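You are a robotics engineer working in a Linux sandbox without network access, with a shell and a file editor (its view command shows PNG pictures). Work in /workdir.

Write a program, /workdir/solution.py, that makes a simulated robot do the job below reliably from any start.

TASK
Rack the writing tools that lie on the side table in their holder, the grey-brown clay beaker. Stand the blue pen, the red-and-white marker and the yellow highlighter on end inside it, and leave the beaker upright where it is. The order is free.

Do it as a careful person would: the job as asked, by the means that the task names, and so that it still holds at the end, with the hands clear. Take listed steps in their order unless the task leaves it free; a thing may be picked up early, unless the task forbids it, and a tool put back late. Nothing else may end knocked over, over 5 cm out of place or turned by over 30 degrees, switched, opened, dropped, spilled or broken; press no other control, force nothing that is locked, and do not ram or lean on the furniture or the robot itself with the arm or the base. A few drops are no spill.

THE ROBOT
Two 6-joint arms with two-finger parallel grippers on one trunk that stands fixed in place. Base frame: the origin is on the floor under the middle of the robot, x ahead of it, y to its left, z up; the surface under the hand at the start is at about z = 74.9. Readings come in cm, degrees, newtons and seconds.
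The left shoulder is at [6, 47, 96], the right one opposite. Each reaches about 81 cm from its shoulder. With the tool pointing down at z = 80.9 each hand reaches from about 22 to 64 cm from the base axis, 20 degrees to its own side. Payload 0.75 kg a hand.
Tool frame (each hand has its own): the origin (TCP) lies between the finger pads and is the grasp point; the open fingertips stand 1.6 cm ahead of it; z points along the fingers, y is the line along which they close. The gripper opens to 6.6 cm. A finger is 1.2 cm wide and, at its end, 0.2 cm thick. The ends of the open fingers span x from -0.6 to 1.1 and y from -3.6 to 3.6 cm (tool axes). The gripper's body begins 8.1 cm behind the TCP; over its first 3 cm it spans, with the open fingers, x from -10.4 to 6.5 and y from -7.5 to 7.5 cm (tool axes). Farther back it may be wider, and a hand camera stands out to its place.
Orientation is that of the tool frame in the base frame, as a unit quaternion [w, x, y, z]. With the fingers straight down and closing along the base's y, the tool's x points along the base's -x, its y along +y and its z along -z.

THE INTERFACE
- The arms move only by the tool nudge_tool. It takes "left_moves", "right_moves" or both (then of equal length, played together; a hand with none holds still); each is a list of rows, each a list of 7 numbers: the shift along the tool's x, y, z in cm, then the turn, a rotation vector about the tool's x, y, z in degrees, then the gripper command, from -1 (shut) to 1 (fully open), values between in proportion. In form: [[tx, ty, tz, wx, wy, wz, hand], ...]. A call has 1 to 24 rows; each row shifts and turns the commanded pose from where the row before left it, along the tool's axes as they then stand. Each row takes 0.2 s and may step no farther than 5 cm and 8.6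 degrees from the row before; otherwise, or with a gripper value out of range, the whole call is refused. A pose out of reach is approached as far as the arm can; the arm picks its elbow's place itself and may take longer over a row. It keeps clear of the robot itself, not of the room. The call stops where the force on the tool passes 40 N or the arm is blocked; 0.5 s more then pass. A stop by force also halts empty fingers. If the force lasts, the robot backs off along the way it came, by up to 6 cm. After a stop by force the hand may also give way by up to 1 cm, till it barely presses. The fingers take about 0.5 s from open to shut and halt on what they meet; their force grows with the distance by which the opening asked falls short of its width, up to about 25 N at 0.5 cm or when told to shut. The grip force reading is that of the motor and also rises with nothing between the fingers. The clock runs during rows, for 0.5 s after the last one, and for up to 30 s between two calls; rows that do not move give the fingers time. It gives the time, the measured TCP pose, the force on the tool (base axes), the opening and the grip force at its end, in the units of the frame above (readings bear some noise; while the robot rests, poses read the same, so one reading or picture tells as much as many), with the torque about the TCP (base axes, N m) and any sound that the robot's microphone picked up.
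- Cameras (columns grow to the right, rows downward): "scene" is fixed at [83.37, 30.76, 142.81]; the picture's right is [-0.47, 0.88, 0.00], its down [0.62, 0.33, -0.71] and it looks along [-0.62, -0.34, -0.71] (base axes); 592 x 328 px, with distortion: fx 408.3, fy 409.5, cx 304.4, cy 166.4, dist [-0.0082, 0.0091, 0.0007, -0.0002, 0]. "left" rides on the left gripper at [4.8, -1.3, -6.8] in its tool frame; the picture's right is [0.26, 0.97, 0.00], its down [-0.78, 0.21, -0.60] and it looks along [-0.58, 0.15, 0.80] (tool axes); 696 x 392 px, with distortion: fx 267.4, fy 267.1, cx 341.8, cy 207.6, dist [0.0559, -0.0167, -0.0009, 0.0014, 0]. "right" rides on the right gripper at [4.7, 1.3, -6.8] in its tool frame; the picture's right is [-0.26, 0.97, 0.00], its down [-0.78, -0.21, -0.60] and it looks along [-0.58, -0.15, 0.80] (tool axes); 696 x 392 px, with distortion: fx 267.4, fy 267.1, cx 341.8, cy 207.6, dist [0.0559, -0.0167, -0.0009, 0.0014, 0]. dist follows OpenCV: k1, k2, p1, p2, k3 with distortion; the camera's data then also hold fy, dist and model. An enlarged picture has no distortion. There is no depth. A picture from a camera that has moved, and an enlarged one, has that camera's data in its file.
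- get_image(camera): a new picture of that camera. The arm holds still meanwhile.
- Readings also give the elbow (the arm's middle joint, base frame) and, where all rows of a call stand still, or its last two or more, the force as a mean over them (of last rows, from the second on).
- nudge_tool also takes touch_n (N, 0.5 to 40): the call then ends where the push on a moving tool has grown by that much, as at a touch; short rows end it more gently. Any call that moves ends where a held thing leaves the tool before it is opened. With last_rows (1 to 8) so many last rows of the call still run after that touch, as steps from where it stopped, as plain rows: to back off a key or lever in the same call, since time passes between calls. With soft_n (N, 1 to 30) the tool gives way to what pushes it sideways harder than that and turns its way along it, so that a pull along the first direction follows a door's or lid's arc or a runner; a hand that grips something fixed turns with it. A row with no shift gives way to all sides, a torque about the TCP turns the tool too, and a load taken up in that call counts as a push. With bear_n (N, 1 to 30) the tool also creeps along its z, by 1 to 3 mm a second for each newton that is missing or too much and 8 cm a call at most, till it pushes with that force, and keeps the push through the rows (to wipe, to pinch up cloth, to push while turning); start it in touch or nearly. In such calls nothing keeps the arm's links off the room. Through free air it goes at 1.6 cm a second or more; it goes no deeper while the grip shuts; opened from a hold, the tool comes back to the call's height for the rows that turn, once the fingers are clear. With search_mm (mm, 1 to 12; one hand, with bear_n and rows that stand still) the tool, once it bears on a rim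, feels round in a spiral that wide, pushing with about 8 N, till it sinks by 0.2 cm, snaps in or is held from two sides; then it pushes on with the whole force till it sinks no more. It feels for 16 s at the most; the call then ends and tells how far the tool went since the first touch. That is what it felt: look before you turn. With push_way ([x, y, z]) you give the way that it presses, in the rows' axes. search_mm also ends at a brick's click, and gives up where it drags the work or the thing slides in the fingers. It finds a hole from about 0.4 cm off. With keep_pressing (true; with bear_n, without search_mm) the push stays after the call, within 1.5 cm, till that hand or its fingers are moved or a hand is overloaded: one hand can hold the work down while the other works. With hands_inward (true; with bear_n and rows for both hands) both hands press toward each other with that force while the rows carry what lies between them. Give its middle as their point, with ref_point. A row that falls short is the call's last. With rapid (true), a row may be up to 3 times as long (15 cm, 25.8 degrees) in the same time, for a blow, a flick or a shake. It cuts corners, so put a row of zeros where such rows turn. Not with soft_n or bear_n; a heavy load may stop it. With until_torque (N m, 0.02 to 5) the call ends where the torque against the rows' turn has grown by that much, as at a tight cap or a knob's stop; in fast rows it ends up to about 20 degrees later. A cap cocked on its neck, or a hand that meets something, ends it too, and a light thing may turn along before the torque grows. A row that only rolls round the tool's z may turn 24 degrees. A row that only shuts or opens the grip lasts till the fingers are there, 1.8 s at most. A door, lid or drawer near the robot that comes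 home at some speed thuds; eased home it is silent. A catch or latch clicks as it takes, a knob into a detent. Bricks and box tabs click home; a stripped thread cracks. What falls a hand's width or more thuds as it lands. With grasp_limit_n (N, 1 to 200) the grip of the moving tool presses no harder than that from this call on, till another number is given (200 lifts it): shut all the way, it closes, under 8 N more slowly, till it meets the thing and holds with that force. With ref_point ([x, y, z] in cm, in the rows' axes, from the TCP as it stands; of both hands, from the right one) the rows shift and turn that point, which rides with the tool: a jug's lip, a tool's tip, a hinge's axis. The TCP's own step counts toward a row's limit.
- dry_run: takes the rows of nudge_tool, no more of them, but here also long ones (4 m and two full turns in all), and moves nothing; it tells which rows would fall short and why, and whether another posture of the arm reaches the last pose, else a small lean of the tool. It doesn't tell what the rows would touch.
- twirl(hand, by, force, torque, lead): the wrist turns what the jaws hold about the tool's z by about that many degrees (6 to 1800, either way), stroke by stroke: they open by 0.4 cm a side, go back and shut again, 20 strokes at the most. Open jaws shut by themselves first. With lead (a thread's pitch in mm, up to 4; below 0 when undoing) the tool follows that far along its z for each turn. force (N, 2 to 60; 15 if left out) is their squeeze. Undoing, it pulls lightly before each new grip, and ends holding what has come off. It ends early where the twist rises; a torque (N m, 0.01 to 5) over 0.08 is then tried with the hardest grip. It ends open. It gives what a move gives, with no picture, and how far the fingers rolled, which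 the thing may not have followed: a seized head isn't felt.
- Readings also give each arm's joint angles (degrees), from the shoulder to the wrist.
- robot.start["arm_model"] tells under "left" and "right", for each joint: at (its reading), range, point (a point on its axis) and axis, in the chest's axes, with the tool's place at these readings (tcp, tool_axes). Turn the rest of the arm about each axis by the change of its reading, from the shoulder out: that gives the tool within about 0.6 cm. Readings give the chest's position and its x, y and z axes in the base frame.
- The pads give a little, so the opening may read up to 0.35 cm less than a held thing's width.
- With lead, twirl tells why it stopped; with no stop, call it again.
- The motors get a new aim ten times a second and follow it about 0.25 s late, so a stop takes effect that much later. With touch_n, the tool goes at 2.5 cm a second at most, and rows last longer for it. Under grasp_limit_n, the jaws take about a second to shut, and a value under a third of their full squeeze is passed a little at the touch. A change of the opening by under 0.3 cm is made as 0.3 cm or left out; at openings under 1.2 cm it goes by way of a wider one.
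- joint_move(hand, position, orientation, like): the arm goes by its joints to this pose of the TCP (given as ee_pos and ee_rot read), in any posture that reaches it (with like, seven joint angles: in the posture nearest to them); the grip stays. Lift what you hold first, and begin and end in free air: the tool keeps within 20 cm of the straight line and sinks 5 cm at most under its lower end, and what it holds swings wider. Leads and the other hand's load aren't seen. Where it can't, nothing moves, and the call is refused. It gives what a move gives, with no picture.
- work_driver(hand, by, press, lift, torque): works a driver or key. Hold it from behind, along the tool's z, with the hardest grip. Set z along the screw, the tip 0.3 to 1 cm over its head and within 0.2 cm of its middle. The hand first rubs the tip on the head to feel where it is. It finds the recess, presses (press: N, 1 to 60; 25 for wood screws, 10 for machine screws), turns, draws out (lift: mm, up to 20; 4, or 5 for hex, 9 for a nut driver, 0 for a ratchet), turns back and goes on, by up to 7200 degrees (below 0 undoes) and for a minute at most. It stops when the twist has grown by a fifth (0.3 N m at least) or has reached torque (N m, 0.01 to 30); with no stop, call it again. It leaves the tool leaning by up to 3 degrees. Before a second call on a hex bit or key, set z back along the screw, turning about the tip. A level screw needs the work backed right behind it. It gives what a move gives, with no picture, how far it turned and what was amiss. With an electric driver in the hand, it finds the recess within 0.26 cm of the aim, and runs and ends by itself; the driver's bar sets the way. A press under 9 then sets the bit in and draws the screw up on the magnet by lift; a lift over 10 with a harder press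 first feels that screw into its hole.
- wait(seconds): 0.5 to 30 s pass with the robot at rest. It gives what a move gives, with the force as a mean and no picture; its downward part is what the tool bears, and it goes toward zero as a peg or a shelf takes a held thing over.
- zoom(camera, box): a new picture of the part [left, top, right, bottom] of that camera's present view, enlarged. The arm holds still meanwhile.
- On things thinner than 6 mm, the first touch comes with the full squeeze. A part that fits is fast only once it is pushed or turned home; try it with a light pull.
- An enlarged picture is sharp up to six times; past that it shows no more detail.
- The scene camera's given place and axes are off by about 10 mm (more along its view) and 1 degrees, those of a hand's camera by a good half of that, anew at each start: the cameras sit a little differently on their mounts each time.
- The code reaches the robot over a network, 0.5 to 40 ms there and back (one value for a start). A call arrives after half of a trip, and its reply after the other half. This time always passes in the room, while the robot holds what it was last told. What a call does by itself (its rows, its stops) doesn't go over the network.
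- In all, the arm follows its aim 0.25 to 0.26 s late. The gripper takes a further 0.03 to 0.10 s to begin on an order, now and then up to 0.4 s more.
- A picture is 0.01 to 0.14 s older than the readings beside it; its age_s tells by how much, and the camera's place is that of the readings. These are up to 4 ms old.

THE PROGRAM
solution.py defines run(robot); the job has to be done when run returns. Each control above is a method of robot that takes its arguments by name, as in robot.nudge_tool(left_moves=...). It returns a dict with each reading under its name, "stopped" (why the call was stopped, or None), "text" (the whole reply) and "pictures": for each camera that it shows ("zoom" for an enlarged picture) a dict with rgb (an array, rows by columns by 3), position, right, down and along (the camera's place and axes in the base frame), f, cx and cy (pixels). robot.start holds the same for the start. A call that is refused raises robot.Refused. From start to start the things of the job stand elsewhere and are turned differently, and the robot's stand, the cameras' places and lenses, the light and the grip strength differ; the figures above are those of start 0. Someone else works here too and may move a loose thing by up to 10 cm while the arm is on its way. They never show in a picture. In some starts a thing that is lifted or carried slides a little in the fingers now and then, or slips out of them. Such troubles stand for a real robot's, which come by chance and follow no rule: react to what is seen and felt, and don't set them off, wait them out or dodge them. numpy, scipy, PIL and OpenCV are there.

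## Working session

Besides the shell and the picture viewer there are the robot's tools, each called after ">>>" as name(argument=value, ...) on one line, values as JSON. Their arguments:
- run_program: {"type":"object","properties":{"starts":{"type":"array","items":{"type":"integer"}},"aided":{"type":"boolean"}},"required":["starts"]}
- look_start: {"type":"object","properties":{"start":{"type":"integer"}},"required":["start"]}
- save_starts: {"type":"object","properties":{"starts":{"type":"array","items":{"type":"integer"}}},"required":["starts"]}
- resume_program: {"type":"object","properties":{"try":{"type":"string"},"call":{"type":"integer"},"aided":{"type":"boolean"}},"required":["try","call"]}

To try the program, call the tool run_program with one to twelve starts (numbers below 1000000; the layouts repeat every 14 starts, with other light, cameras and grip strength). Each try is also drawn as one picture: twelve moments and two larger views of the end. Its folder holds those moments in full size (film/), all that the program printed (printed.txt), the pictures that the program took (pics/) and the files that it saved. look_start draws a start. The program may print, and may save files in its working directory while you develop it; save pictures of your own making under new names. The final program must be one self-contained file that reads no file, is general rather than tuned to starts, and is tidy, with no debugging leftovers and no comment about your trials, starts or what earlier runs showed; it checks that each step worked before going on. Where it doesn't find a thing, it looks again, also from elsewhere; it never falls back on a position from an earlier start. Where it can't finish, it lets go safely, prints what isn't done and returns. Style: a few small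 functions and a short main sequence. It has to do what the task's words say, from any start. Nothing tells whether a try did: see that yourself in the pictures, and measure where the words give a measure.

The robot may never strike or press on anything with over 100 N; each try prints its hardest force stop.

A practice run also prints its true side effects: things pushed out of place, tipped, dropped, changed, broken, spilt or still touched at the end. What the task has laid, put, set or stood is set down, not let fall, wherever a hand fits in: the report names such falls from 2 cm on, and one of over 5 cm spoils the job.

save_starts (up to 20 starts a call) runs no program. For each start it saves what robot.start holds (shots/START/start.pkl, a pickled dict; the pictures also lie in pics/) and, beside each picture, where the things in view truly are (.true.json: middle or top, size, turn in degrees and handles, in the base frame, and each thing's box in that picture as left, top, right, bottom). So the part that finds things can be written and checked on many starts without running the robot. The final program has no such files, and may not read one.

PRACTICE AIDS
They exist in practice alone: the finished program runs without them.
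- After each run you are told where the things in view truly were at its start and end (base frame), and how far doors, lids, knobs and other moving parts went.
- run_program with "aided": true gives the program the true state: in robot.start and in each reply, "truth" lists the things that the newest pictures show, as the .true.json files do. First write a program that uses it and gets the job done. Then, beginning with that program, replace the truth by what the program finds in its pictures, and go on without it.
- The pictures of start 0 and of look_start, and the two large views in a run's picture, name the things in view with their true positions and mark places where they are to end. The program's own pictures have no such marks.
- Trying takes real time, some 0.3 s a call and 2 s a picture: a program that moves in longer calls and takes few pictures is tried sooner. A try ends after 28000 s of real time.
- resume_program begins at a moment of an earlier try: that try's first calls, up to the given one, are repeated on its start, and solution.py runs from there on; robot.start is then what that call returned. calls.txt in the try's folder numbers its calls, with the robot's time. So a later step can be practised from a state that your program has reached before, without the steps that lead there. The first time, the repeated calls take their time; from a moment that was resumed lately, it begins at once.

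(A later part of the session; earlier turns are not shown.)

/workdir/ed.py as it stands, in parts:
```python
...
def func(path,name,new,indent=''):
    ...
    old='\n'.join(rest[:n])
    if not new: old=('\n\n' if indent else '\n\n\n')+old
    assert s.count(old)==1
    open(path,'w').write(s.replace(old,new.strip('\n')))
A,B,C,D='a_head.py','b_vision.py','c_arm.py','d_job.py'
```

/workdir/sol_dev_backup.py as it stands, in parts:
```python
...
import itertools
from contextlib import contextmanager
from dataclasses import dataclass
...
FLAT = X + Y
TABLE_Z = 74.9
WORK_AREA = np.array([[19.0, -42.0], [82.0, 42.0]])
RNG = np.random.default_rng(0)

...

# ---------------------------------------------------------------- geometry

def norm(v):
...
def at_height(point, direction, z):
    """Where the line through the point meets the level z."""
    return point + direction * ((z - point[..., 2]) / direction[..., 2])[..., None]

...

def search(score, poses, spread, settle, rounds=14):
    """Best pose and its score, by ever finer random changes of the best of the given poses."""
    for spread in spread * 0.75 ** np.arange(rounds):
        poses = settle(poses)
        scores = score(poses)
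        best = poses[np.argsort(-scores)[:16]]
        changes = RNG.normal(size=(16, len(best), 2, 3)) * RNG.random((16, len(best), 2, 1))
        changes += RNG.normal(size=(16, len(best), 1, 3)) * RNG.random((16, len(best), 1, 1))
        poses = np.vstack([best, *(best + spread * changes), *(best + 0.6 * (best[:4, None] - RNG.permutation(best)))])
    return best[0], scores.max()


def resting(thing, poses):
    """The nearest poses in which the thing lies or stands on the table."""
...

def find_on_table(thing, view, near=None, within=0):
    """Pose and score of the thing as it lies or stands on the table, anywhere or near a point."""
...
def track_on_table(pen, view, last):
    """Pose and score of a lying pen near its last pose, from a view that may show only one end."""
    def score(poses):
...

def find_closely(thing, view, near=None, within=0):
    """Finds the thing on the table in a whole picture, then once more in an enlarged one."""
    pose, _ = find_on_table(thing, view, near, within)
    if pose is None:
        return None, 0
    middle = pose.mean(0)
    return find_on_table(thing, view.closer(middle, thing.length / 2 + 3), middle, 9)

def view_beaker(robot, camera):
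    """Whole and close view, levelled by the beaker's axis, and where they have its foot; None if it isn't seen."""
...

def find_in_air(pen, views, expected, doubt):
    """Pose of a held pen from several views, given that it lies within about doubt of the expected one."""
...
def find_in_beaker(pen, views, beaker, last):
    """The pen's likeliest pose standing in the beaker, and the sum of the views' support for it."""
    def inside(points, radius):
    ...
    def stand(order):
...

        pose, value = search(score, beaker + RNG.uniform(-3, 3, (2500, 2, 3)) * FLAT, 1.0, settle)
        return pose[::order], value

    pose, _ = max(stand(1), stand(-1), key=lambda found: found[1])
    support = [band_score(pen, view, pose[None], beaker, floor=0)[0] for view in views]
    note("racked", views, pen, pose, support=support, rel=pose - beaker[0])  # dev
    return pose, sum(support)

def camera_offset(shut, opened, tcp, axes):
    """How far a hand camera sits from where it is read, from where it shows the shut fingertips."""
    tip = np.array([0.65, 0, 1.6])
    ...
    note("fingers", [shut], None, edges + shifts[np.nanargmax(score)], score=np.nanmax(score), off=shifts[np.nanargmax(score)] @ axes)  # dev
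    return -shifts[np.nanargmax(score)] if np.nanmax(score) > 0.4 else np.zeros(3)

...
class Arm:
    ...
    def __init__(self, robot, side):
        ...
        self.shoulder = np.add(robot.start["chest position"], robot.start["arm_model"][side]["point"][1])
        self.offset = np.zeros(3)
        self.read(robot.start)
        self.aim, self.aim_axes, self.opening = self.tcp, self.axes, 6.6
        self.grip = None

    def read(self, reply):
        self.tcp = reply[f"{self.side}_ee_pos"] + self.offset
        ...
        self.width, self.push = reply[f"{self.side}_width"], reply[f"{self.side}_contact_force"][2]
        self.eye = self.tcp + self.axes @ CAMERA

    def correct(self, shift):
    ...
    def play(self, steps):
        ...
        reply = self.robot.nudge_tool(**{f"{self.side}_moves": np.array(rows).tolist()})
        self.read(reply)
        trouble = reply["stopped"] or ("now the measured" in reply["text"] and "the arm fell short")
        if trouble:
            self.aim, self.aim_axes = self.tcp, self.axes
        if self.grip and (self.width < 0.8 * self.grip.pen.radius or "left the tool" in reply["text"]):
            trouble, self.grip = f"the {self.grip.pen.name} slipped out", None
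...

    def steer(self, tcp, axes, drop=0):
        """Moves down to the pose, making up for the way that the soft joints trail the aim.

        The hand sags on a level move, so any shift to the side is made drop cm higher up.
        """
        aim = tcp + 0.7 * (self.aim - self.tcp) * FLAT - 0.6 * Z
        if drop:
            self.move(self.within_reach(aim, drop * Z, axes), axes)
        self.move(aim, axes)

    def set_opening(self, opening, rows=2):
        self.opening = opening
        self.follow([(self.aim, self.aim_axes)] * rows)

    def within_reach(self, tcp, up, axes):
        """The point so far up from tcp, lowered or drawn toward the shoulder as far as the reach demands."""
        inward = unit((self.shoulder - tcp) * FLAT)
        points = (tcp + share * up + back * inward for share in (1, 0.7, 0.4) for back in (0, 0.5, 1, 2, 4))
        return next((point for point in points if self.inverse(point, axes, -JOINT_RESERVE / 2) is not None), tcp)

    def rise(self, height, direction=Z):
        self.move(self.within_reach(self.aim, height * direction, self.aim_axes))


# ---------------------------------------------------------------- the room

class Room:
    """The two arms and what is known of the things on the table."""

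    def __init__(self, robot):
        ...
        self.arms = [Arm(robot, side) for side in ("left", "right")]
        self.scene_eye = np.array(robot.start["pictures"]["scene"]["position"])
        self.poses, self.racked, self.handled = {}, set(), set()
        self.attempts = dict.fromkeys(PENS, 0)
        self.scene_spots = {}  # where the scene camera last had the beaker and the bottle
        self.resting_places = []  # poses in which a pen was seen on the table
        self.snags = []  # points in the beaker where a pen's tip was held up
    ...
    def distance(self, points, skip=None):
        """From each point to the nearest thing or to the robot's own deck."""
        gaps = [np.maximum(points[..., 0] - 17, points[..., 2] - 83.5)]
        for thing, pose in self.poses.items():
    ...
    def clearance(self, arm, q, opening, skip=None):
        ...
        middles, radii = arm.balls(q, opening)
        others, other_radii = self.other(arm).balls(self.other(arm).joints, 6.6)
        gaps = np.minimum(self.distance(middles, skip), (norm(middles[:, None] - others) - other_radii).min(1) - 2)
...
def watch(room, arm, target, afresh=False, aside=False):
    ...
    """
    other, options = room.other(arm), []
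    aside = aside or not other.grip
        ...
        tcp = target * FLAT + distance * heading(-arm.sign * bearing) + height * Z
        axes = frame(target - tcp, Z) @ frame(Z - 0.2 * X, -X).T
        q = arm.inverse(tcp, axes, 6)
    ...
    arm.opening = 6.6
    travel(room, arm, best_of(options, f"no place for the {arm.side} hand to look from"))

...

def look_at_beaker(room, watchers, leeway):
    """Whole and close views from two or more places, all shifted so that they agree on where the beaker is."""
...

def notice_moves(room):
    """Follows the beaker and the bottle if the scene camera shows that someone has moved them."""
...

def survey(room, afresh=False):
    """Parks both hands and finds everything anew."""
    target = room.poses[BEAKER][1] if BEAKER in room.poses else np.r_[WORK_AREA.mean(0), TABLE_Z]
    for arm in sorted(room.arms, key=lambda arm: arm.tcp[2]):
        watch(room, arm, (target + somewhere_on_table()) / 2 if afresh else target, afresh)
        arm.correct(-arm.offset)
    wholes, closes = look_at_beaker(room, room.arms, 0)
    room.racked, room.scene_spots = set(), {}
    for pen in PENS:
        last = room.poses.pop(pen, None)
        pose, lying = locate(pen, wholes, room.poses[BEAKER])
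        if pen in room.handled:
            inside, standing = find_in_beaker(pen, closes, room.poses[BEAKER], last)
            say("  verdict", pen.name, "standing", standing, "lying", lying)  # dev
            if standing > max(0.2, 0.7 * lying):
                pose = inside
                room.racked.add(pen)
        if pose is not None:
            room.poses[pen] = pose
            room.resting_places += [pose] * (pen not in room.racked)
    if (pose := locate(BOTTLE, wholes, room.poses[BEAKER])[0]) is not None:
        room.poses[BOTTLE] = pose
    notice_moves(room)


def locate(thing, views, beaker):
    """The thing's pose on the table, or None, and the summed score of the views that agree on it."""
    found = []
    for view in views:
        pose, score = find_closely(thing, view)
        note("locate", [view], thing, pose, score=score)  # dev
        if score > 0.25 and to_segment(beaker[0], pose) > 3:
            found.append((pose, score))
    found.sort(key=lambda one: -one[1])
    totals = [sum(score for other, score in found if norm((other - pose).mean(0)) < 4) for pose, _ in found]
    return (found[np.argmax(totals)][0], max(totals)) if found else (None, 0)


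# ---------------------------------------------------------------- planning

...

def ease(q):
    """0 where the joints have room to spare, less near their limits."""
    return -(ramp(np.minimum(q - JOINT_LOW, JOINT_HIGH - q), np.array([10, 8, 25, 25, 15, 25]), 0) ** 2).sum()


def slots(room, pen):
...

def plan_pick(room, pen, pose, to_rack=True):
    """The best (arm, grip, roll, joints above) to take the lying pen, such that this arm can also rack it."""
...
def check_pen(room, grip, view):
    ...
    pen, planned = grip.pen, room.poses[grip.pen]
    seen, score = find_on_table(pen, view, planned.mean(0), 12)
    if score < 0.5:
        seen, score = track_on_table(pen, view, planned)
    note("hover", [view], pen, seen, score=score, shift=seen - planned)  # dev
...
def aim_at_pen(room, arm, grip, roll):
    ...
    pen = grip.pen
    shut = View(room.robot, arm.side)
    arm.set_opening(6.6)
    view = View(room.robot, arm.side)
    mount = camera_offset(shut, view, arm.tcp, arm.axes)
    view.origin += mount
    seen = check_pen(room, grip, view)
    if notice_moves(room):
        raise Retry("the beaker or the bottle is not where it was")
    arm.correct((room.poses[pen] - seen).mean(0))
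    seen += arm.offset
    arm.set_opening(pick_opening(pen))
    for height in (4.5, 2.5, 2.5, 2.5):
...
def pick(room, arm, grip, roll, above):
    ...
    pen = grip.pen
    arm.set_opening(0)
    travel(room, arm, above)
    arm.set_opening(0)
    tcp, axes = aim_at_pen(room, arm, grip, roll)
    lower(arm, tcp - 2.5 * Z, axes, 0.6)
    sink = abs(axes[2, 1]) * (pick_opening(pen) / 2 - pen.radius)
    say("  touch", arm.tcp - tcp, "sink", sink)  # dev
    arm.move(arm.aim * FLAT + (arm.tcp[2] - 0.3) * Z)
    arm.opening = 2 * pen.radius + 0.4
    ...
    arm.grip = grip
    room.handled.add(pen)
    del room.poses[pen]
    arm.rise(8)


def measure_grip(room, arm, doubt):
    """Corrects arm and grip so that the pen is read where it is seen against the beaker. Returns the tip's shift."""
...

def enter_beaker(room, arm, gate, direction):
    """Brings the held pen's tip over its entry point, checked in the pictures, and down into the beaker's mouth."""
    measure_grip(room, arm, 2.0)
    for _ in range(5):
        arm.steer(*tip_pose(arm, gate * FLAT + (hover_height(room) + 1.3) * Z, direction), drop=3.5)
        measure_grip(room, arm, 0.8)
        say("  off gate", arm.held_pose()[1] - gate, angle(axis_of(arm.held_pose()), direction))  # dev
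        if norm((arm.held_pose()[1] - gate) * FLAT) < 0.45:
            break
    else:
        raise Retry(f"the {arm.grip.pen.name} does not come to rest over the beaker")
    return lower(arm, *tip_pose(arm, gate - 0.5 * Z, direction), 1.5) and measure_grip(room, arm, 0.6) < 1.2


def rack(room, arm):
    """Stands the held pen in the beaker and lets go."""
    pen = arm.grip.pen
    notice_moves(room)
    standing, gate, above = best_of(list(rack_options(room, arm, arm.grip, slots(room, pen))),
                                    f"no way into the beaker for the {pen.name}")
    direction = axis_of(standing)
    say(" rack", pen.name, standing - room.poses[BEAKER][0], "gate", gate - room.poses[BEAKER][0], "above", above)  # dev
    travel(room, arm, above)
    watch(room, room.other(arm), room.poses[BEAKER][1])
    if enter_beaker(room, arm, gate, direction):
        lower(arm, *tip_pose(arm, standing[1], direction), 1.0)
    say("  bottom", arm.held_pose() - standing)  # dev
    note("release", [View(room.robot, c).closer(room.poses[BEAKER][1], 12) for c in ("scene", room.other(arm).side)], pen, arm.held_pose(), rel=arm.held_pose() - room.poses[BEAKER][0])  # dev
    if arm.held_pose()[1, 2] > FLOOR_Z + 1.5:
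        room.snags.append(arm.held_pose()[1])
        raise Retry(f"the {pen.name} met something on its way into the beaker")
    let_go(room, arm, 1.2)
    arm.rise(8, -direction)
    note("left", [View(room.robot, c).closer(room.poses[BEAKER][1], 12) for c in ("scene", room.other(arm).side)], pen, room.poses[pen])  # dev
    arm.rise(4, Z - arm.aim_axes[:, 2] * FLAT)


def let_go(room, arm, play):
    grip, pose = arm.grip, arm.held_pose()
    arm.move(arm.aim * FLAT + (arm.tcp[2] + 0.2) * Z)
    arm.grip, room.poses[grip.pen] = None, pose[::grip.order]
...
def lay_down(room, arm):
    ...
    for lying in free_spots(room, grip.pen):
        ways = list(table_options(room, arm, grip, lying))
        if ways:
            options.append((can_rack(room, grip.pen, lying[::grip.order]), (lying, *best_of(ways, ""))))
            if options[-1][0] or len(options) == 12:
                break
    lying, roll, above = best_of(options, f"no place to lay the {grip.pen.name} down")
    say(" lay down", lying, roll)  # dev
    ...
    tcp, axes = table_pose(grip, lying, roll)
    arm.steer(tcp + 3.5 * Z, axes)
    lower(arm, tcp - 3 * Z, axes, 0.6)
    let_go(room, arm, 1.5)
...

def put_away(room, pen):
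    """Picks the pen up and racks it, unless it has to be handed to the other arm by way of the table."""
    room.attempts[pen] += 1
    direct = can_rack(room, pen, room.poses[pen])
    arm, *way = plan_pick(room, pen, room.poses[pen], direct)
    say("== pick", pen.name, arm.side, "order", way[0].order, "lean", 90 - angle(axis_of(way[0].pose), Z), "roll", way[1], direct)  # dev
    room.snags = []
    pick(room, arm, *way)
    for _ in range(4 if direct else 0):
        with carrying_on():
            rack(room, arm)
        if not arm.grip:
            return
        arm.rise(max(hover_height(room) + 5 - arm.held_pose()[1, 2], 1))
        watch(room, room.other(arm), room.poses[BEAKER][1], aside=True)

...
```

```bash
cd /workdir && cp -r src src_011 && cat > e1.py <<'EOF'
from ed import *
sub(A,'direction[..., 2])[..., None]','(direction[..., 2] + 1e-9))[..., None]')
sub(A,'''# ---------------------------------------------------------------- geometry
''','''def best_of(options, complaint=""):
    """The (score, option) pair with the highest score; raises Retry if there is none."""
    best = max(options, key=lambda option: option[0], default=None)
    if best is None:
        raise Retry(complaint)
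    return best


# ---------------------------------------------------------------- geometry
''')
func(D,'best_of','')

# ---- vision
func(B,'search','''
def search(score, poses, spread, settle, rounds=14):
    """Best score and its pose, by ever finer random changes of the best of the given poses."""
    for spread in spread * 0.75 ** np.arange(rounds):
        poses = settle(poses)
        scores = score(poses)
        best = poses[np.argsort(-scores)[:16]]
        changes = RNG.normal(size=(16, len(best), 2, 3)) * RNG.random((16, len(best), 2, 1))
        changes += RNG.normal(size=(16, len(best), 1, 3)) * RNG.random((16, len(best), 1, 1))
        poses = np.vstack([best, *(best + spread * changes), *(best + 0.6 * (best[:4, None] - RNG.permutation(best)))])
    return scores.max(), best[0]
''')
func(B,'find_on_table','''
def table_score(thing, view, poses):
    return beaker_score(view, poses, 0.4) if thing is BEAKER else band_score(thing, view, poses)


def find_on_table(thing, view, near=None, within=0):
    """Score and pose of the thing as it lies or stands on the table, anywhere or near a point."""
    score, settle = partial(table_score, thing, view), partial(resting, thing)
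    colour = thing.bands[0][0] if thing.bands else "dark"
    height = {BEAKER: BEAKER.length, BOTTLE: 4}.get(thing, thing.radius)
    spots = at_height(view.origin, view.rays(np.argwhere(view.maps[colour] > 0.5)[:, ::-1]), TABLE_Z + height)
    low, high = WORK_AREA if near is None else (near[:2] - within, near[:2] + within)
    spots = spots[np.all((spots[:, :2] > low) & (spots[:, :2] < high), 1)]
    if len(spots) < 5:
        return 0, None
    spots = np.unique(np.round(spots / 0.5), axis=0) * 0.5
    if thing not in PENS:
        return search(score, pose_from(spots, Z, thing.length), 1.0, settle)
    axes = heading(RNG.uniform(0, 360, 5000))
    middles = RNG.choice(spots, 5000) + axes * RNG.uniform(-0.5, 0.5, (5000, 1)) * thing.length
    value, pose = search(score, pose_from(middles, axes, thing.length), 1.0, settle)
    turned = pose[::-1] + axis_of(pose) * np.linspace(-10, 10, 60)[:, None, None]
    return best_of([(value, pose), search(score, turned, 0.5, settle)])
''')
sub(B,'"""Pose and score of a lying pen near','"""Score and pose of a lying pen near')
sub(B,'''    pose, _ = find_on_table(thing, view, near, within)
    if pose is None:
        return None, 0
''','''    _, pose = find_on_table(thing, view)
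    if pose is None:
        return 0, None
''')
sub(B,'def find_closely(thing, view, near=None, within=0):','def find_closely(thing, view):')
func(B,'view_beaker','''
def view_beaker(robot, camera, near):
    """Whole and close view, levelled by the beaker's axis, and where they have its foot; None if it isn't seen."""
    def score(step, poses):
        return beaker_score(close, poses, step) - (angle(axis_of(poses), Z) / (10 if camera == "scene" else 50)) ** 2

    whole = View(robot, camera)
    value, pose = find_on_table(BEAKER, whole, near, 18)
    note("beaker0", [whole], BEAKER, pose, score=value)  # dev
    if value < 0.35:
        return None
    close = whole.closer(pose[1] - Z, 11)
    for step in (0.35, 0.12):
        starts = pose + unit(pose[1] - close.origin) * np.linspace(-6, 6, 50)[:, None, None]
        value, pose = search(partial(score, step), starts, 3 * step, partial(rigid, BEAKER))
    note("beaker1", [close], BEAKER, pose, score=value, tilt=angle(axis_of(pose), Z))  # dev
    if value < 0.45:
        return None
    level = swing(axis_of(pose), Z)
    whole.axes = close.axes = close.axes @ level.T
    return whole, close, close.origin + level @ (pose[0] - close.origin)
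''')
sub(B,'def resting(thing, poses):','''def rigid(thing, poses):
    return pose_from(poses.mean(1), axis_of(poses), thing.length)


def resting(thing, poses):''')
func(B,'find_in_air','''
def find_in_hand(pen, views, beaker, expected, doubts):
    """Pose of a held pen from several views, given how far each end may lie from where it is expected."""
    def score(poses):
        strain = ((norm(poses - expected) / doubts) ** 2).sum(1)
        return sum(band_score(pen, view, poses, beaker) for view in views) - 0.05 * np.log1p(strain)

    starts = expected + max(doubts) * (RNG.normal(size=(6000, 1, 3)) + RNG.normal(size=(6000, 2, 3)) / 3)
    _, pose = best_of(search(score, part, 1.5, partial(rigid, pen), 16) for part in np.split(starts, 3))
    support = sorted(band_score(pen, view, pose[None], beaker, floor=0)[0] for view in views)
    note("air", views, pen, pose, support=support, shift=pose - expected, rel=pose - beaker[0])  # dev
    if support[-2] < 0.05 or support[-1] < 0.25:
        raise Retry(f"the {pen.name} is not seen in the hand")
    return pose
''')
sub(B,'''        pose, value = search(score, beaker + RNG.uniform(-3, 3, (2500, 2, 3)) * FLAT, 1.0, settle)
        return pose[::order], value

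    pose, _ = max(stand(1), stand(-1), key=lambda found: found[1])
''','''        value, pose = search(score, beaker + RNG.uniform(-3, 3, (2500, 2, 3)) * FLAT, 1.0, settle)
        return value, pose[::order]

    _, pose = best_of([stand(1), stand(-1)])
''')
sub(B,'''"""The pen's likeliest pose standing in the beaker, and the sum of the views' support for it."""''','''"""The summed support of the views for the pen's likeliest pose standing in the beaker, and that pose."""''')
sub(B,'return pose, sum(support)','return sum(support), pose')
sub(B,'''"""How far a hand camera sits from where it is read, from where it shows the shut fingertips."""''','''"""Score of the shut fingertips as found, and how far (tool axes) the camera then sits from where it is read."""''')
sub(B,'0.1, 0.4)\n    score = sum','0.08, 0.3)\n    score = sum')
sub(B,'return -shifts[np.nanargmax(score)] if np.nanmax(score) > 0.4 else np.zeros(3)','return np.nanmax(score), -shifts[np.nanargmax(score)] @ axes')

# ---- arm
sub(C,'''        self.offset = np.zeros(3)
        self.read(robot.start)
        self.aim, self.aim_axes, self.opening = self.tcp, self.axes, 6.6
        self.grip = None
''','''        self.offset = np.zeros(3)  # from where the hand is read to where it is seen
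        self.trail = 0.6 * Z  # from the aim to where the soft joints come to rest
        self.mount = (0.65, np.zeros(3))  # the best result of camera_offset
        self.grip, self.other, self.opening = None, None, 6.6
        self.read(robot.start, halted=True)
''')
sub(C,'def read(self, reply):','def read(self, reply, halted):')
sub(C,'''        self.eye = self.tcp + self.axes @ CAMERA
''','''        if halted:
            self.aim, self.aim_axes = self.tcp, self.axes

    def look(self):
        view = View(self.robot, self.side)
        view.origin += self.offset + self.axes @ self.mount[1]
        return view

    def find_camera(self):
        """Shuts and opens the fingers before the hand's camera to learn how it sits, unless that is well known."""
        if self.mount[0] < 0.85:
            self.set_opening(0, 4)
            shut = View(self.robot, self.side)
            self.set_opening(6.6)
            self.mount = best_of([self.mount, camera_offset(shut, View(self.robot, self.side), self.tcp, self.axes)])
''')
sub(C,'''        self.read(reply)
        trouble = reply["stopped"] or ("now the measured" in reply["text"] and "the arm fell short")
        if trouble:
            self.aim, self.aim_axes = self.tcp, self.axes
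''','''        trouble = reply["stopped"] or ("now the measured" in reply["text"] and "the arm fell short")
        for arm in (self, self.other):
            arm.read(reply, halted=trouble)
''')
func(C,'steer','''
    def steer(self, tcp, axes, drop=0):
        """Moves down to the pose, making up for the way that the soft joints trail the aim.

        The hand sags on a level move, so any shift to the side is made drop cm higher up.
        """
        self.trail = self.trail + 0.7 * (self.tcp - self.aim - self.trail) * (FLAT + Z * (3 < self.push < 8))
        if drop:
            self.move(self.within_reach(tcp - self.trail, drop * Z, axes), axes)
        self.move(tcp - self.trail, axes)

    def lower(self, tcp, axes, step):
        """Goes down to the pose step by step. Returns False as soon as something holds the hand up."""
        def resistance():
            return 5 * (self.tcp[2] - self.aim[2]) + max(self.push, 5)

        free = np.inf
        for point in np.linspace(self.tcp, tcp, int(abs(self.tcp[2] - tcp[2]) / step) + 2)[1:]:
            if self.push > 3:
                free = min(free, resistance())
            self.steer(point, axes)
            if resistance() > free + 8:
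                return False
        return True

    def ease_off(self, lift):
        """Takes the push off what the hand has come down on."""
        self.move(self.aim * FLAT + (self.tcp[2] - self.trail[2] + lift) * Z)
''','    ')
func(D,'lower','')

# ---- room
sub(D,'''        self.scene_eye = np.array(robot.start["pictures"]["scene"]["position"])
        self.poses, self.racked, self.handled = {}, set(), set()
        self.attempts = dict.fromkeys(PENS, 0)
        self.scene_spots = {}  # where the scene camera last had the beaker and the bottle
''','''        self.arms[1].other, self.arms[0].other = self.arms
        self.scene_eye = np.array(robot.start["pictures"]["scene"]["position"])
        self.poses, self.racked, self.handled = {}, set(), set()
        self.misses = Counter()  # picks that failed, by pen and arm
        self.sightings = {}  # score and pose of each thing on the table as the scene camera had it
''')
sub(A,'from contextlib','from collections import Counter\nfrom contextlib')
func(D,'other','','    ')
func(D,'place','''
    def place_beaker(self, foot):
        for pen in self.racked:
            self.poses[pen] = self.poses[pen] + foot - self.poses[BEAKER][0]
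        self.poses[BEAKER] = np.array([foot, foot + BEAKER.length * Z])
''','    ')
sub(D,'np.maximum(points[..., 0] - 17, points[..., 2] - 83.5)','np.maximum(points[..., 0] - DECK_X, points[..., 2] - DECK_Z)')
sub(A,'TABLE_Z = 74.9\n','TABLE_Z = 74.9\nDECK_X, DECK_Z = 18.5, 85.0  # front and top of the space kept free around the robot\'s own deck\n')
s=open('src/'+D).read().replace('self.other(arm)','arm.other').replace('room.other(arm)','arm.other');open('src/'+D,'w').write(s)
sub(D,'frame(Z - 0.2 * X, -X).T','frame(Z - 0.2 * X - 0.1 * arm.sign * Y, -X).T')
sub(D,'to look from"))','to look from")[1])')
func(D,'look_at_beaker','''
def look_at_beaker(room, near=None):
    """Whole and close views from two or more places, all shifted so that they agree on where the beaker is.

    Notes the beaker's place or, if it is expected near a point, raises Retry when it is not there.
    """
    watchers = [arm for arm in room.arms if not arm.grip]
    seen = [view_beaker(room.robot, camera, near) for camera in ["scene"] + [arm.side for arm in watchers]]
    for attempt, arm in enumerate(itertools.cycle(watchers)):
        seen = [one for one in seen if one]
        agreed = max(([b for b in seen if norm(a[2] - b[2]) < 8] for a in seen), key=len, default=[])
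        if len(agreed) >= 2:
            break
        if attempt == 3:
            raise Retry("the beaker is not seen standing on the table")
        watch(room, arm, seen[-1][2] + 9 * Z if seen else somewhere_on_table(), afresh=True)
        seen.append(view_beaker(room.robot, arm.side, near))
    wholes, closes, feet = zip(*agreed)
    foot = np.mean(feet, 0) * FLAT + TABLE_Z * Z
    if near is None:
        room.place_beaker(foot)
    elif norm(foot - near) > 5:
        raise Retry("the beaker is not where it was")
    for whole, close, foot in agreed:
        whole.origin = close.origin = close.origin + room.poses[BEAKER][0] - foot
    say("  beaker", room.poses[BEAKER][0], [v.camera for v in wholes], np.array(feet) - room.poses[BEAKER][0])  # dev
    return wholes, closes
''')
func(D,'notice_moves','''
def check_undisturbed(room):
    """Raises Retry if the scene camera shows that a thing in plain sight has left its place."""
    view = View(room.robot, "scene")
    for thing, (score, pose) in room.sightings.items():
        if score > 0.45 and thing in room.poses:
            gap = min(sight(arm, arm.joints, view.origin, point) for arm in room.arms for point in np.linspace(*pose, 4))
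            note("notice", [view], thing, pose, was=score, now=table_score(thing, view, pose[None])[0], gap=gap)  # dev
            if gap > thing.radius + 2 and table_score(thing, view, pose[None])[0] < score / 3:
                raise Retry(f"the {thing.name} is not where it was")
''')
func(D,'survey','''
def survey(room, afresh=False):
    """Parks the empty hands and finds everything anew that is not held."""
    target = room.poses[BEAKER][1] if BEAKER in room.poses else np.r_[WORK_AREA.mean(0), TABLE_Z]
    for arm in sorted(room.arms, key=lambda arm: arm.tcp[2]):
        if not arm.grip:
            watch(room, arm, (target + somewhere_on_table()) / 2 if afresh else target, afresh, aside=True)
            arm.correct(-arm.offset)
    wholes, closes = look_at_beaker(room)
    beaker, held = room.poses[BEAKER], [arm.grip.pen for arm in room.arms if arm.grip]
    for pen in [pen for pen in PENS if pen not in held]:
        last = room.poses.pop(pen, None)
        lying, pose = locate(pen, wholes, beaker)
        standing, inside = find_in_beaker(pen, closes, beaker, last) if pen in room.handled else (0, None)
        say("  verdict", pen.name, "standing", standing, "lying", lying)  # dev
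        if standing > max(0.2, 0.7 * lying) or (held and pen in room.racked):
            room.poses[pen] = inside
            room.racked.add(pen)
        else:
            room.racked.discard(pen)
            if lying:
                room.poses[pen] = pose
                room.resting_places.append(pose)
    score, pose = locate(BOTTLE, wholes, beaker)
    if score:
        room.poses[BOTTLE] = pose
    view = View(room.robot, "scene")
    room.sightings = {thing: find_on_table(thing, view, pose.mean(0), 9)
                      for thing, pose in room.poses.items() if thing not in room.racked}
    [note("pose", [], thing, pose, rel=pose - beaker[0]) for thing, pose in room.poses.items()]  # dev
''')
func(D,'locate','''
def locate(thing, views, beaker):
    """The summed score of the views that agree on the thing's pose on the table, and that pose or None."""
    found = [find_closely(thing, view) for view in views]
    [note("locate", [view], thing, pose, score=score) for view, (score, pose) in zip(views, found)]  # dev
    found = [(score, pose) for score, pose in found if score > 0.25 and to_segment(beaker[0], pose) > 3]
    if not found:
        return 0, None
    scores, poses = map(np.array, zip(*found))
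    middles = poses.mean(1)
    weights = max((scores * (norm(middles - middle) < 6) for middle in middles), key=sum)
    best = np.argmax(weights)
    return weights.sum(), poses[best] - middles[best] + np.average(middles, 0, weights ** 4)
''')

# ---- planning
func(D,'ease','''
def ease(q):
    """0 where the joints have room to spare, less near their limits."""
    return -ramp(np.minimum(q - JOINT_LOW, JOINT_HIGH - q), np.array([10, 8, 25, 25, 15, 25]), 0) ** 2 @ [1, 2, 3, 1, 1, 1]
''')
func(D,'plan_pick','''
def pick_options(room, pen, pose):
    """Ways (score, (whether that arm can rack it too, arm, grip, roll, joints above)) to take the lying pen."""
    places = slots(room, pen)
    for arm, order, lean in itertools.product(room.arms, (1, -1), (27, 18, 9, 1)):
        grip = grip_at(pen, order, lean)
        if ways := list(table_options(room, arm, grip, pose[::order])):
            score, way = best_of(ways)
            racking = [option[0] for option in rack_options(room, arm, grip, places)]
            score += max(racking, default=-15) + lean / 20 - room.misses[pen, arm] * RNG.uniform(9, 13)
            yield score, (bool(racking), arm, grip, *way)
''')

# ---- steps
sub(D,'''    seen, score = find_on_table(pen, view, planned.mean(0), 12)
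    if score < 0.5:
        seen, score = track''','''    score, seen = find_on_table(pen, view, planned.mean(0), 12)
    if score < 0.5:
        score, seen = track''')
sub(D,'''    shut = View(room.robot, arm.side)
    arm.set_opening(6.6)
    view = View(room.robot, arm.side)
    mount = camera_offset(shut, view, arm.tcp, arm.axes)
    view.origin += mount
    seen = check_pen(room, grip, view)
    if notice_moves(room):
        raise Retry("the beaker or the bottle is not where it was")
    arm.correct((room.poses[pen] - seen).mean(0))
    seen += arm.offset
''','''    arm.find_camera()
    seen = check_pen(room, grip, arm.look())
    check_undisturbed(room)
    arm.correct((room.poses[pen] - seen).mean(0))
    seen += arm.offset
''')
sub(D,'''        view = View(room.robot, arm.side)
        view.origin += mount + arm.offset
        seen, score = track_on_table(pen, view, seen)
''','''        view = arm.look()
        score, seen = track_on_table(pen, view, seen)
''')
sub(D,'''    arm.set_opening(0)
    travel(room, arm, above)
    arm.set_opening(0)
''','''    room.misses[pen, arm] += 1
    travel(room, arm, above)
''')
sub(D,'    lower(arm, tcp - 2.5 * Z, axes, 0.6)','    arm.lower(tcp - 2.5 * Z, axes, 0.6)')
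sub(D,'arm.move(arm.aim * FLAT + (arm.tcp[2] - 0.3) * Z)','arm.ease_off(0.3)')
sub(D,'''    room.handled.add(pen)
''','''    room.handled.add(pen)
    room.misses[pen, arm] = room.misses[pen, arm.other] = 0
''')
func(D,'measure_grip','''
def measure_grip(room, arm, head_doubt, tip_doubt):
    """Corrects arm and grip so that the pen is read where it is seen against the beaker. Returns the tip's shift."""
    beaker, grip, expected = room.poses[BEAKER], arm.grip, arm.held_pose()
    wholes, _ = look_at_beaker(room, beaker[0])
    views = [whole.closer(expected.mean(0), 9 + 2 * tip_doubt) for whole in wholes]
    order = slice(None, None, grip.order)
    seen = find_in_hand(grip.pen, views, beaker, expected[order], (head_doubt, tip_doubt)[order])[order]
    at_head, at_tip = seen - expected
    arm.correct((at_head + (at_tip - at_head) * grip.pen.hold / grip.pen.length) * FLAT)
    grip.pose = (seen - arm.tcp) @ arm.axes
    return norm(at_tip)
''')
func(D,'enter_beaker','''
def enter_beaker(room, arm, gate, direction):
    """Brings the held pen's tip over its entry point, checked in the pictures, and down into the beaker's mouth."""
    check_undisturbed(room)
    measure_grip(room, arm, 2.5, 2.5)
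    for _ in range(5):
        arm.steer(*tip_pose(arm, gate * FLAT + (hover_height(room) + 1.3) * Z, direction), drop=3.5)
        measure_grip(room, arm, 0.8, 0.8)
        say("  off gate", arm.held_pose()[1] - gate, angle(axis_of(arm.held_pose()), direction))  # dev
        if norm((arm.held_pose()[1] - gate) * FLAT) < 0.45:
            return arm.lower(*tip_pose(arm, gate - 0.5 * Z, direction), 1.5) and measure_grip(room, arm, 0.6, 0.6) < 1.2
    raise Retry(f"the {arm.grip.pen.name} does not come to rest over the beaker")
''')
func(D,'rack','''
def rack(room, arm):
    """Stands the held pen in the beaker and lets go."""
    pen = arm.grip.pen
    check_undisturbed(room)
    _, (standing, gate, above) = best_of(rack_options(room, arm, arm.grip, slots(room, pen)),
                                         f"no way into the beaker for the {pen.name}")
    direction = axis_of(standing)
    say(" rack", pen.name, standing - room.poses[BEAKER][0], "gate", gate - room.poses[BEAKER][0], "above", above)  # dev
    travel(room, arm, above)
    watch(room, arm.other, room.poses[BEAKER][1])
    if enter_beaker(room, arm, gate, direction) and arm.lower(*tip_pose(arm, (gate + standing[1]) / 2, direction), 1):
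        measure_grip(room, arm, 0.8, 0.3)
        arm.lower(*tip_pose(arm, standing[1], direction), 1)
    say("  bottom", arm.held_pose() - standing)  # dev
    note("release", [View(room.robot, c).closer(room.poses[BEAKER][1], 12) for c in ("scene", arm.other.side)], pen, arm.held_pose(), rel=arm.held_pose() - room.poses[BEAKER][0])  # dev
    if arm.held_pose()[1, 2] > FLOOR_Z + 1.5:
        room.snags.append(arm.held_pose()[1])
        raise Retry(f"the {pen.name} met something on its way into the beaker")
    let_go(room, arm, 1.2)
    arm.rise(8, -direction)
    note("left", [View(room.robot, c).closer(room.poses[BEAKER][1], 12) for c in ("scene", arm.other.side)], pen, room.poses[pen])  # dev
    arm.rise(4, Z - arm.aim_axes[:, 2] * FLAT)
''')
sub(D,'arm.move(arm.aim * FLAT + (arm.tcp[2] + 0.2) * Z)','arm.ease_off(0.8)')
sub(D,'''        ways = list(table_options(room, arm, grip, lying))
        if ways:
            options.append((can_rack(room, grip.pen, lying[::grip.order]), (lying, *best_of(ways, ""))))
            if options[-1][0] or len(options) == 12:
                break
    lying, roll, above = best_of''','''        if ways := list(table_options(room, arm, grip, lying)):
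            handy = any(way[0] and score > 10 for score, way in pick_options(room, grip.pen, lying[::grip.order]))
            options.append((handy, (lying, *best_of(ways)[1])))
            if handy or len(options) == 12:
                break
    _, (lying, roll, above) = best_of''')
sub(D,'''    arm.steer(tcp + 3.5 * Z, axes)
    lower(arm, tcp - 3 * Z, axes, 0.6)''','''    arm.steer(tcp + 3.5 * Z, axes, drop=3)
    arm.lower(tcp - 3 * Z, axes, 0.6)''')
func(D,'can_rack','')
func(D,'put_away','''
def put_away(room, pen):
    """Picks the pen up and racks it, unless it has to be handed to the other arm by way of the table."""
    score, (direct, arm, *way) = best_of(pick_options(room, pen, room.poses[pen]), f"the {pen.name} cannot be reached")
    say("== pick", pen.name, arm.side, "order", way[0].order, "lean", 90 - angle(axis_of(way[0].pose), Z), "roll", way[1], direct, score)  # dev
    room.snags = []
    pick(room, arm, *way)
    for _ in range(4 if direct else 0):
        with carrying_on():
            rack(room, arm)
        if not arm.grip:
            return
        arm.rise(max(hover_height(room) + 5 - arm.held_pose()[1, 2], 1))
        survey(room)
''')
func(D,'run','''
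def run(robot):
    room, attempts, afresh = Room(robot), Counter(), False
    for _ in range(20):
        with carrying_on():
            free_hands(room)
            survey(room, afresh)
            if len(room.racked) == len(PENS):
                print("The pen, the marker and the highlighter stand in the beaker.")
                return
            lying = [pen for pen in PENS if pen in room.poses and pen not in room.racked]
            afresh = not lying or (BOTTLE not in room.poses and not afresh)
            if not afresh:
                pen = min(lying, key=lambda pen: attempts[pen] // 3)
                attempts[pen] += 1
                put_away(room, pen)
    with carrying_on():
        free_hands(room)
        survey(room)
    print("Not seen standing in the beaker:", ", ".join(pen.name for pen in PENS if pen not in room.racked) or "none")
''')
sub(D,'''        if not arm.grip:
            watch(room, arm, (target''','''        if not arm.grip:
            if not room.poses:
                arm.find_camera()
            watch(room, arm, (target''')
EOF
python3 e1.py && python3 - <<'EOF'
import pickle
L=pickle.load(open('/workdir/runs/011_start9/log.pkl','rb'))
print(L[77]['truth'])
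EOF
./build.sh
```

```text
1142 solution.pyTraceback (most recent call last):
  File "/workdir/e1.py", line 185, in <module>
    func(D,'lower','')
    ~~~~^^^^^^^^^^^^^^
  File "/workdir/ed.py", line 17, in func
    assert s.count(old)==1
           ^^^^^^^^^^^^^^^
AssertionError
```

```bash
cd /workdir && cp src_011/* src/ && python3 - <<'EOF'
s=open('ed.py').read()
s=s.replace("""    if not new: old=('\\n\\n' if indent else '\\n\\n\\n')+old\n""","""    if not new: old=old+('\\n\\n' if indent else '\\n\\n\\n')\n""")
open('ed.py','w').write(s)
EOF
echo "sub(D,'arm.eye - target','arm.tcp - target')" >> e1.py && python3 e1.py && ./build.sh && python3 -m pyflakes solution.py 2>/dev/null; python3 - <<'EOF'
import pickle
L=pickle.load(open('/workdir/runs/011_start9/log.pkl','rb'))
print(L[77]['truth'])
EOF
```

```text
1123 solution.py
{'pen': {'name': 'pen', 'centre': [52.7, -17.1, 75.4], 'size': [14.2, 1.2, 1.0], 'yaw': 94.0, 'tilt': 0, 'foot_top_z': [74.9, 75.9]}, 'clay beaker': {'name': 'clay beaker', 'centre': [62.8, -3.4, 79.6], 'size': [7.4, 7.2, 9.5], 'yaw': -31.0, 'tilt': 0, 'foot_top_z': [74.9, 84.4]}, 'marker pen': {'name': 'marker pen', 'centre': [35.8, -8.7, 75.8], 'size': [13.5, 2.0, 1.8], 'yaw': -14.0, 'tilt': 0, 'foot_top_z': [74.9, 76.7]}, 'highlighter': {'name': 'highlighter', 'centre': [61.2, -2.6, 89.4], 'size': [12.2, 1.7, 1.7], 'yaw': 162.0, 'tilt': 100, 'foot_top_z': [83.2, 95.6]}, 'lid': {'name': 'lid', 'centre': [60.9, -24.9, 101.2], 'size': [3.2, 3.2, 1.6], 'yaw': -20.0, 'tilt': 0, 'foot_top_z': [100.4, 102.0]}, 'glass water bottle': {'name': 'glass water bottle', 'centre': [60.9, -24.9, 88.3], 'size': [6.8, 6.8, 26.8], 'yaw': -20.0, 'tilt': 0, 'foot_top_z': [74.9, 101.7]}}
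```

>>> run_program(starts=[1,3,4,5,7,8,9,10,11,12,13,14], aided=true)

```text
start 1: the program ran to its end; ended at 225 s after 324 calls; force stops 0; side effects: none; picture: runs/013_start1/film.png
truly, at the start (base frame, cm): pen middle [50.1, -12.8, 75.4], turned 18.0 degrees; clay beaker middle [54.9, 6.0, 79.6], turned 99.0 degrees; marker pen middle [33.6, -13.5, 75.8], turned -15.0 degrees; highlighter middle [42.3, 12.3, 75.7], turned 44.0 degrees; lid middle [56.1, -22.2, 101.2], turned -20.0 degrees; glass water bottle middle [56.1, -22.2, 88.3], turned -20.0 degrees
truly, at the end (base frame, cm): pen middle [55.8, 5.0, 81.8], turned 177.0 degrees; clay beaker middle [54.9, 6.0, 79.6], turned 99.0 degrees; marker pen middle [55.3, 7.3, 82.1], turned 115.0 degrees; highlighter middle [53.5, 7.2, 81.7], turned -51.0 degrees; lid middle [56.1, -22.2, 101.2], turned -20.0 degrees; glass water bottle middle [56.1, -22.2, 88.3], turned -20.0 degrees
The pen, the marker and the highlighter stand in the beaker.

start 3: the program ran to its end; ended at 361 s after 447 calls; force stops 0; side effects: none; picture: runs/013_start3/film.png
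truly, at the start (base frame, cm): pen middle [45.5, -11.0, 75.4], turned 53.0 degrees; clay beaker middle [49.6, 18.5, 79.6], turned -64.0 degrees; marker pen middle [43.4, 4.4, 75.8], turned -47.0 degrees; highlighter middle [35.7, 17.2, 75.7], turned -35.0 degrees; lid middle [65.9, -8.5, 101.2], turned -20.0 degrees; glass water bottle middle [65.9, -8.5, 88.3], turned -20.0 degrees
truly, at the end (base frame, cm): pen middle [49.8, 21.0, 82.6], turned 83.0 degrees; clay beaker middle [49.6, 18.5, 79.6], turned -63.0 degrees; marker pen middle [49.1, 17.2, 82.3], turned 45.0 degrees; highlighter middle [51.3, 18.8, 81.7], turned -4.0 degrees; lid middle [65.9, -8.5, 101.2], turned -20.0 degrees
Setback: no way into the beaker for the pen.
Setback: no way into the beaker for the pen.
Setback: no way into the beaker for the pen.
Setback: no way into the beaker for the pen.
The pen, the marker and the highlighter stand in the beaker.

start 4: the program ran to its end; ended at 229 s after 325 calls; force stops 0; side effects: none; picture: runs/013_start4/film.png
truly, at the start (base frame, cm): pen middle [44.4, -28.3, 75.4], turned 63.0 degrees; clay beaker middle [62.7, -1.5, 79.6], turned 69.0 degrees; marker pen middle [35.6, 1.8, 75.8], turned -16.0 degrees; highlighter middle [33.1, 12.1, 75.7], turned -152.0 degrees; lid middle [65.2, -22.2, 101.2], turned -20.0 degrees; glass water bottle middle [65.2, -22.2, 88.3], turned -20.0 degrees
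truly, at the end (base frame, cm): pen middle [62.1, -0.3, 81.8], turned -112.0 degrees; clay beaker middle [62.7, -1.5, 79.6], turned 69.0 degrees; marker pen middle [63.1, -3.0, 82.3], turned -12.0 degrees; highlighter middle [63.5, 0.0, 81.6], turned -128.0 degrees; lid middle [65.2, -22.2, 101.2], turned -20.0 degrees; glass water bottle middle [65.2, -22.2, 88.3], turned -20.0 degrees
The pen, the marker and the highlighter stand in the beaker.

start 5: the program ran to its end; ended at 293 s after 400 calls; force stops 0; side effects: none; picture: runs/013_start5/film.png
truly, at the start (base frame, cm): pen middle [50.2, -14.1, 75.4], turned 180.0 degrees; clay beaker middle [57.7, -5.5, 79.6], turned 147.0 degrees; marker pen middle [31.2, -11.9, 75.8], turned -92.0 degrees; highlighter middle [52.1, 10.8, 75.7], turned -15.0 degrees; lid middle [65.2, -22.2, 101.2], turned -20.0 degrees; glass water bottle middle [65.2, -22.2, 88.3], turned -20.0 degrees
truly, at the end (base frame, cm): pen middle [56.5, -5.1, 81.7], turned -178.0 degrees; clay beaker middle [57.7, -5.5, 79.6], turned 147.0 degrees; marker pen middle [58.7, -7.6, 82.3], turned -43.0 degrees; highlighter middle [56.3, -6.5, 81.6], turned 48.0 degrees; lid middle [65.2, -22.2, 101.2], turned -20.0 degrees; glass water bottle middle [65.2, -22.2, 88.3], turned -20.0 degrees
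Setback: the highlighter slipped out.
The pen, the marker and the highlighter stand in the beaker.

start 7: the program ran to its end; ended at 407 s after 600 calls; force stops 0; side effects: none; picture: runs/013_start7/film.png
truly, at the start (base frame, cm): pen middle [31.4, -14.0, 75.4], turned -73.0 degrees; clay beaker middle [55.8, -13.5, 79.6], turned -112.0 degrees; marker pen middle [41.6, -10.3, 75.8], turned 40.0 degrees; highlighter middle [39.5, 6.4, 75.7], turned -112.0 degrees; lid middle [55.9, -24.2, 101.2], turned -20.0 degrees; glass water bottle middle [55.9, -24.2, 88.3], turned -20.0 degrees
truly, at the end (base frame, cm): pen middle [55.7, -15.0, 81.8], turned -140.0 degrees; clay beaker middle [55.8, -13.5, 79.6], turned -112.0 degrees; marker pen middle [54.5, -13.5, 82.1], turned 132.0 degrees; highlighter middle [55.2, -11.9, 81.6], turned 101.0 degrees; lid middle [55.9, -24.2, 101.2], turned -20.0 degrees; glass water bottle middle [55.9, -24.2, 88.3], turned -20.0 degrees
Setback: the marker is not seen in the hand.
Setback: the marker is not seen in the hand.
Setback: the marker is not seen in the hand.
Setback: the marker is not seen in the hand.
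Setback: the marker met something on its way into the beaker.
Setback: the pen is not seen in the hand.
The pen, the marker and the highlighter stand in the beaker.

start 8: the program ran to its end; ended at 300 s after 411 calls; force stops 0; side effects: none; picture: runs/013_start8/film.png
truly, at the start (base frame, cm): pen middle [45.7, -24.9, 75.4], turned 144.0 degrees; clay beaker middle [47.1, 2.3, 79.6], turned -180.0 degrees; marker pen middle [34.7, 5.6, 75.8], turned -84.0 degrees; highlighter middle [45.0, 13.3, 75.7], turned -173.0 degrees; lid middle [62.7, -22.2, 101.2], turned -20.0 degrees; glass water bottle middle [62.7, -22.2, 88.3], turned -20.0 degrees
truly, at the end (base frame, cm): pen middle [48.8, 0.6, 82.5], turned -76.0 degrees; clay beaker middle [47.1, 2.3, 79.6], turned -179.0 degrees; marker pen middle [45.8, 3.6, 82.1], turned -77.0 degrees; highlighter middle [47.7, 4.0, 81.7], turned -105.0 degrees; lid middle [62.7, -22.2, 101.2], turned -20.0 degrees
Setback: the highlighter slipped out.
Setback: the pen slipped out.
The pen, the marker and the highlighter stand in the beaker.

start 9: the program ran to its end; ended at 328 s after 476 calls; force stops 0; side effects: none; picture: runs/013_start9/film.png
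truly, at the start (base frame, cm): pen middle [52.7, -17.1, 75.4], turned 94.0 degrees; clay beaker middle [62.8, -3.4, 79.6], turned -31.0 degrees; marker pen middle [35.8, -8.7, 75.8], turned -14.0 degrees; highlighter middle [52.9, 8.9, 75.7], turned 60.0 degrees; lid middle [60.9, -24.9, 101.2], turned -20.0 degrees; glass water bottle middle [60.9, -24.9, 88.3], turned -20.0 degrees
truly, at the end (base frame, cm): pen middle [60.0, -3.2, 82.6], turned 171.0 degrees; clay beaker middle [62.6, -3.2, 79.6], turned -27.0 degrees; marker pen middle [62.3, -4.7, 82.3], turned 45.0 degrees; highlighter middle [62.1, -1.6, 81.6], turned 90.0 degrees; lid middle [60.9, -24.9, 101.2], turned -20.0 degrees; glass water bottle middle [60.9, -24.9, 88.3], turned -20.0 degrees
Setback: the marker slipped out.
Setback: the beaker is not seen standing on the table.
The pen, the marker and the highlighter stand in the beaker.

start 10: the program ran to its end; ended at 858 s after 1099 calls; force stops 1, the hardest at 45 N; side effects: none; picture: runs/013_start10/film.png
truly, at the start (base frame, cm): pen middle [42.8, -3.1, 75.4], turned 29.0 degrees; clay beaker middle [49.3, 15.1, 79.6], turned 104.0 degrees; marker pen middle [31.1, 2.0, 75.8], turned -67.0 degrees; highlighter middle [40.2, 25.0, 75.7], turned 170.0 degrees; lid middle [55.9, -5.7, 101.2], turned -20.0 degrees; glass water bottle middle [55.9, -5.7, 88.3], turned -20.0 degrees
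truly, at the end (base frame, cm): pen middle [47.4, 16.3, 82.4], turned 16.0 degrees; clay beaker middle [49.3, 15.1, 79.6], turned 104.0 degrees; marker pen middle [48.2, 15.2, 82.0], turned 16.0 degrees; highlighter middle [48.5, 13.5, 81.7], turned -115.0 degrees; lid middle [55.9, -5.7, 101.2], turned -20.0 degrees; glass water bottle middle [55.9, -5.7, 88.3], turned -20.0 degrees
Setback: the pen is not seen in the hand.
Setback: the pen is not seen in the hand.
Setback: the pen is not seen in the hand.
Setback: the pen is not seen in the hand.
Setback: the pen slipped out.
Setback: the pen is not seen in the hand.
Setback: the pen is not seen in the hand.
Setback: the pen is not seen in the hand.
Setback: the pen is not seen in the hand.
Setback: the pen is not seen in the hand.
Setback: the pen is not seen in the hand.
Setback: no way into the beaker for the pen.
Setback: no way into the beaker for the pen.
Setback: the pen is not seen in the hand.
Setback: the pen is not seen in the hand.
Setback: the pen is not seen in the hand.
Setback: the pen is not seen in the hand.
Setback: the pen is not seen in the hand.
The pen, the marker and the highlighter stand in the beaker.

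start 11: the program ran to its end; ended at 243 s after 326 calls; force stops 0; side effects: none; picture: runs/013_start11/film.png
truly, at the start (base frame, cm): pen middle [45.5, -8.2, 75.4], turned 18.0 degrees; clay beaker middle [46.1, 0.2, 79.6], turned 176.0 degrees; marker pen middle [32.5, 4.7, 75.8], turned -39.0 degrees; highlighter middle [41.7, 17.6, 75.7], turned 24.0 degrees; lid middle [60.9, -23.7, 101.2], turned -20.0 degrees; glass water bottle middle [60.9, -23.7, 88.3], turned -20.0 degrees
truly, at the end (base frame, cm): pen middle [44.9, -1.6, 82.5], turned 94.0 degrees; clay beaker middle [46.1, 0.2, 79.6], turned 176.0 degrees; marker pen middle [46.2, -2.2, 82.3], turned -87.0 degrees; highlighter middle [45.8, 1.9, 81.6], turned 113.0 degrees; lid middle [60.9, -23.7, 101.2], turned -20.0 degrees
The pen, the marker and the highlighter stand in the beaker.

start 12: the program ran to its end; ended at 277 s after 369 calls; force stops 0; side effects: none; picture: runs/013_start12/film.png
truly, at the start (base frame, cm): pen middle [39.9, -6.9, 75.4], turned 71.0 degrees; clay beaker middle [43.7, 10.5, 79.6], turned 136.0 degrees; marker pen middle [25.3, 8.7, 75.8], turned -70.0 degrees; highlighter middle [36.9, 22.4, 75.7], turned -135.0 degrees; lid middle [55.9, -5.4, 101.2], turned -20.0 degrees; glass water bottle middle [55.9, -5.4, 88.3], turned -20.0 degrees
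truly, at the end (base frame, cm): pen middle [44.5, 8.0, 82.6], turned 98.0 degrees; clay beaker middle [43.7, 10.5, 79.6], turned 136.0 degrees; marker pen middle [42.1, 9.3, 82.4], turned -147.0 degrees; highlighter middle [44.7, 12.1, 81.7], turned -124.0 degrees; lid middle [55.9, -5.4, 101.2], turned -20.0 degrees; glass water bottle middle [55.9, -5.4, 88.3], turned -20.0 degrees
Setback: the marker slipped out.
The pen, the marker and the highlighter stand in the beaker.

start 13: the program ran to its end; ended at 242 s after 328 calls; force stops 0; side effects: none; picture: runs/013_start13/film.png
truly, at the start (base frame, cm): pen middle [47.0, -12.5, 75.4], turned 1.0 degrees; clay beaker middle [44.1, 3.0, 79.6], turned 177.0 degrees; marker pen middle [31.1, -2.5, 75.8], turned -99.0 degrees; highlighter middle [43.3, 14.5, 75.7], turned 1.0 degrees; lid middle [60.9, -13.9, 101.2], turned -20.0 degrees; glass water bottle middle [60.9, -13.9, 88.3], turned -20.0 degrees
truly, at the end (base frame, cm): pen middle [44.9, 2.2, 81.7], turned 117.0 degrees; clay beaker middle [44.1, 3.0, 79.6], turned 177.0 degrees; marker pen middle [44.1, 1.4, 82.3], turned 120.0 degrees; highlighter middle [42.5, 2.5, 81.6], turned 35.0 degrees; lid middle [60.9, -13.9, 101.2], turned -20.0 degrees
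The pen, the marker and the highlighter stand in the beaker.

start 14: the program ran to its end; ended at 272 s after 363 calls; force stops 0; side effects: none; picture: runs/013_start14/film.png
truly, at the start (base frame, cm): pen middle [40.5, -8.5, 75.4], turned -173.0 degrees; clay beaker middle [54.2, 8.2, 79.6], turned 111.0 degrees; marker pen middle [36.6, 3.2, 75.8], turned -66.0 degrees; highlighter middle [40.4, 16.3, 75.7], turned 11.0 degrees; lid middle [60.9, -13.2, 101.2], turned -20.0 degrees; glass water bottle middle [60.9, -13.2, 88.3], turned -20.0 degrees
truly, at the end (base frame, cm): pen middle [52.6, 9.4, 82.1], turned -179.0 degrees; clay beaker middle [54.2, 8.2, 79.6], turned 111.0 degrees; marker pen middle [54.8, 6.3, 82.3], turned 74.0 degrees; highlighter middle [52.4, 8.1, 81.7], turned 9.0 degrees; lid middle [60.9, -13.2, 101.2], turned -20.0 degrees; glass water bottle middle [60.9, -13.2, 88.3], turned -20.0 degrees
Setback: the marker slipped out.
The pen, the marker and the highlighter stand in the beaker.
```

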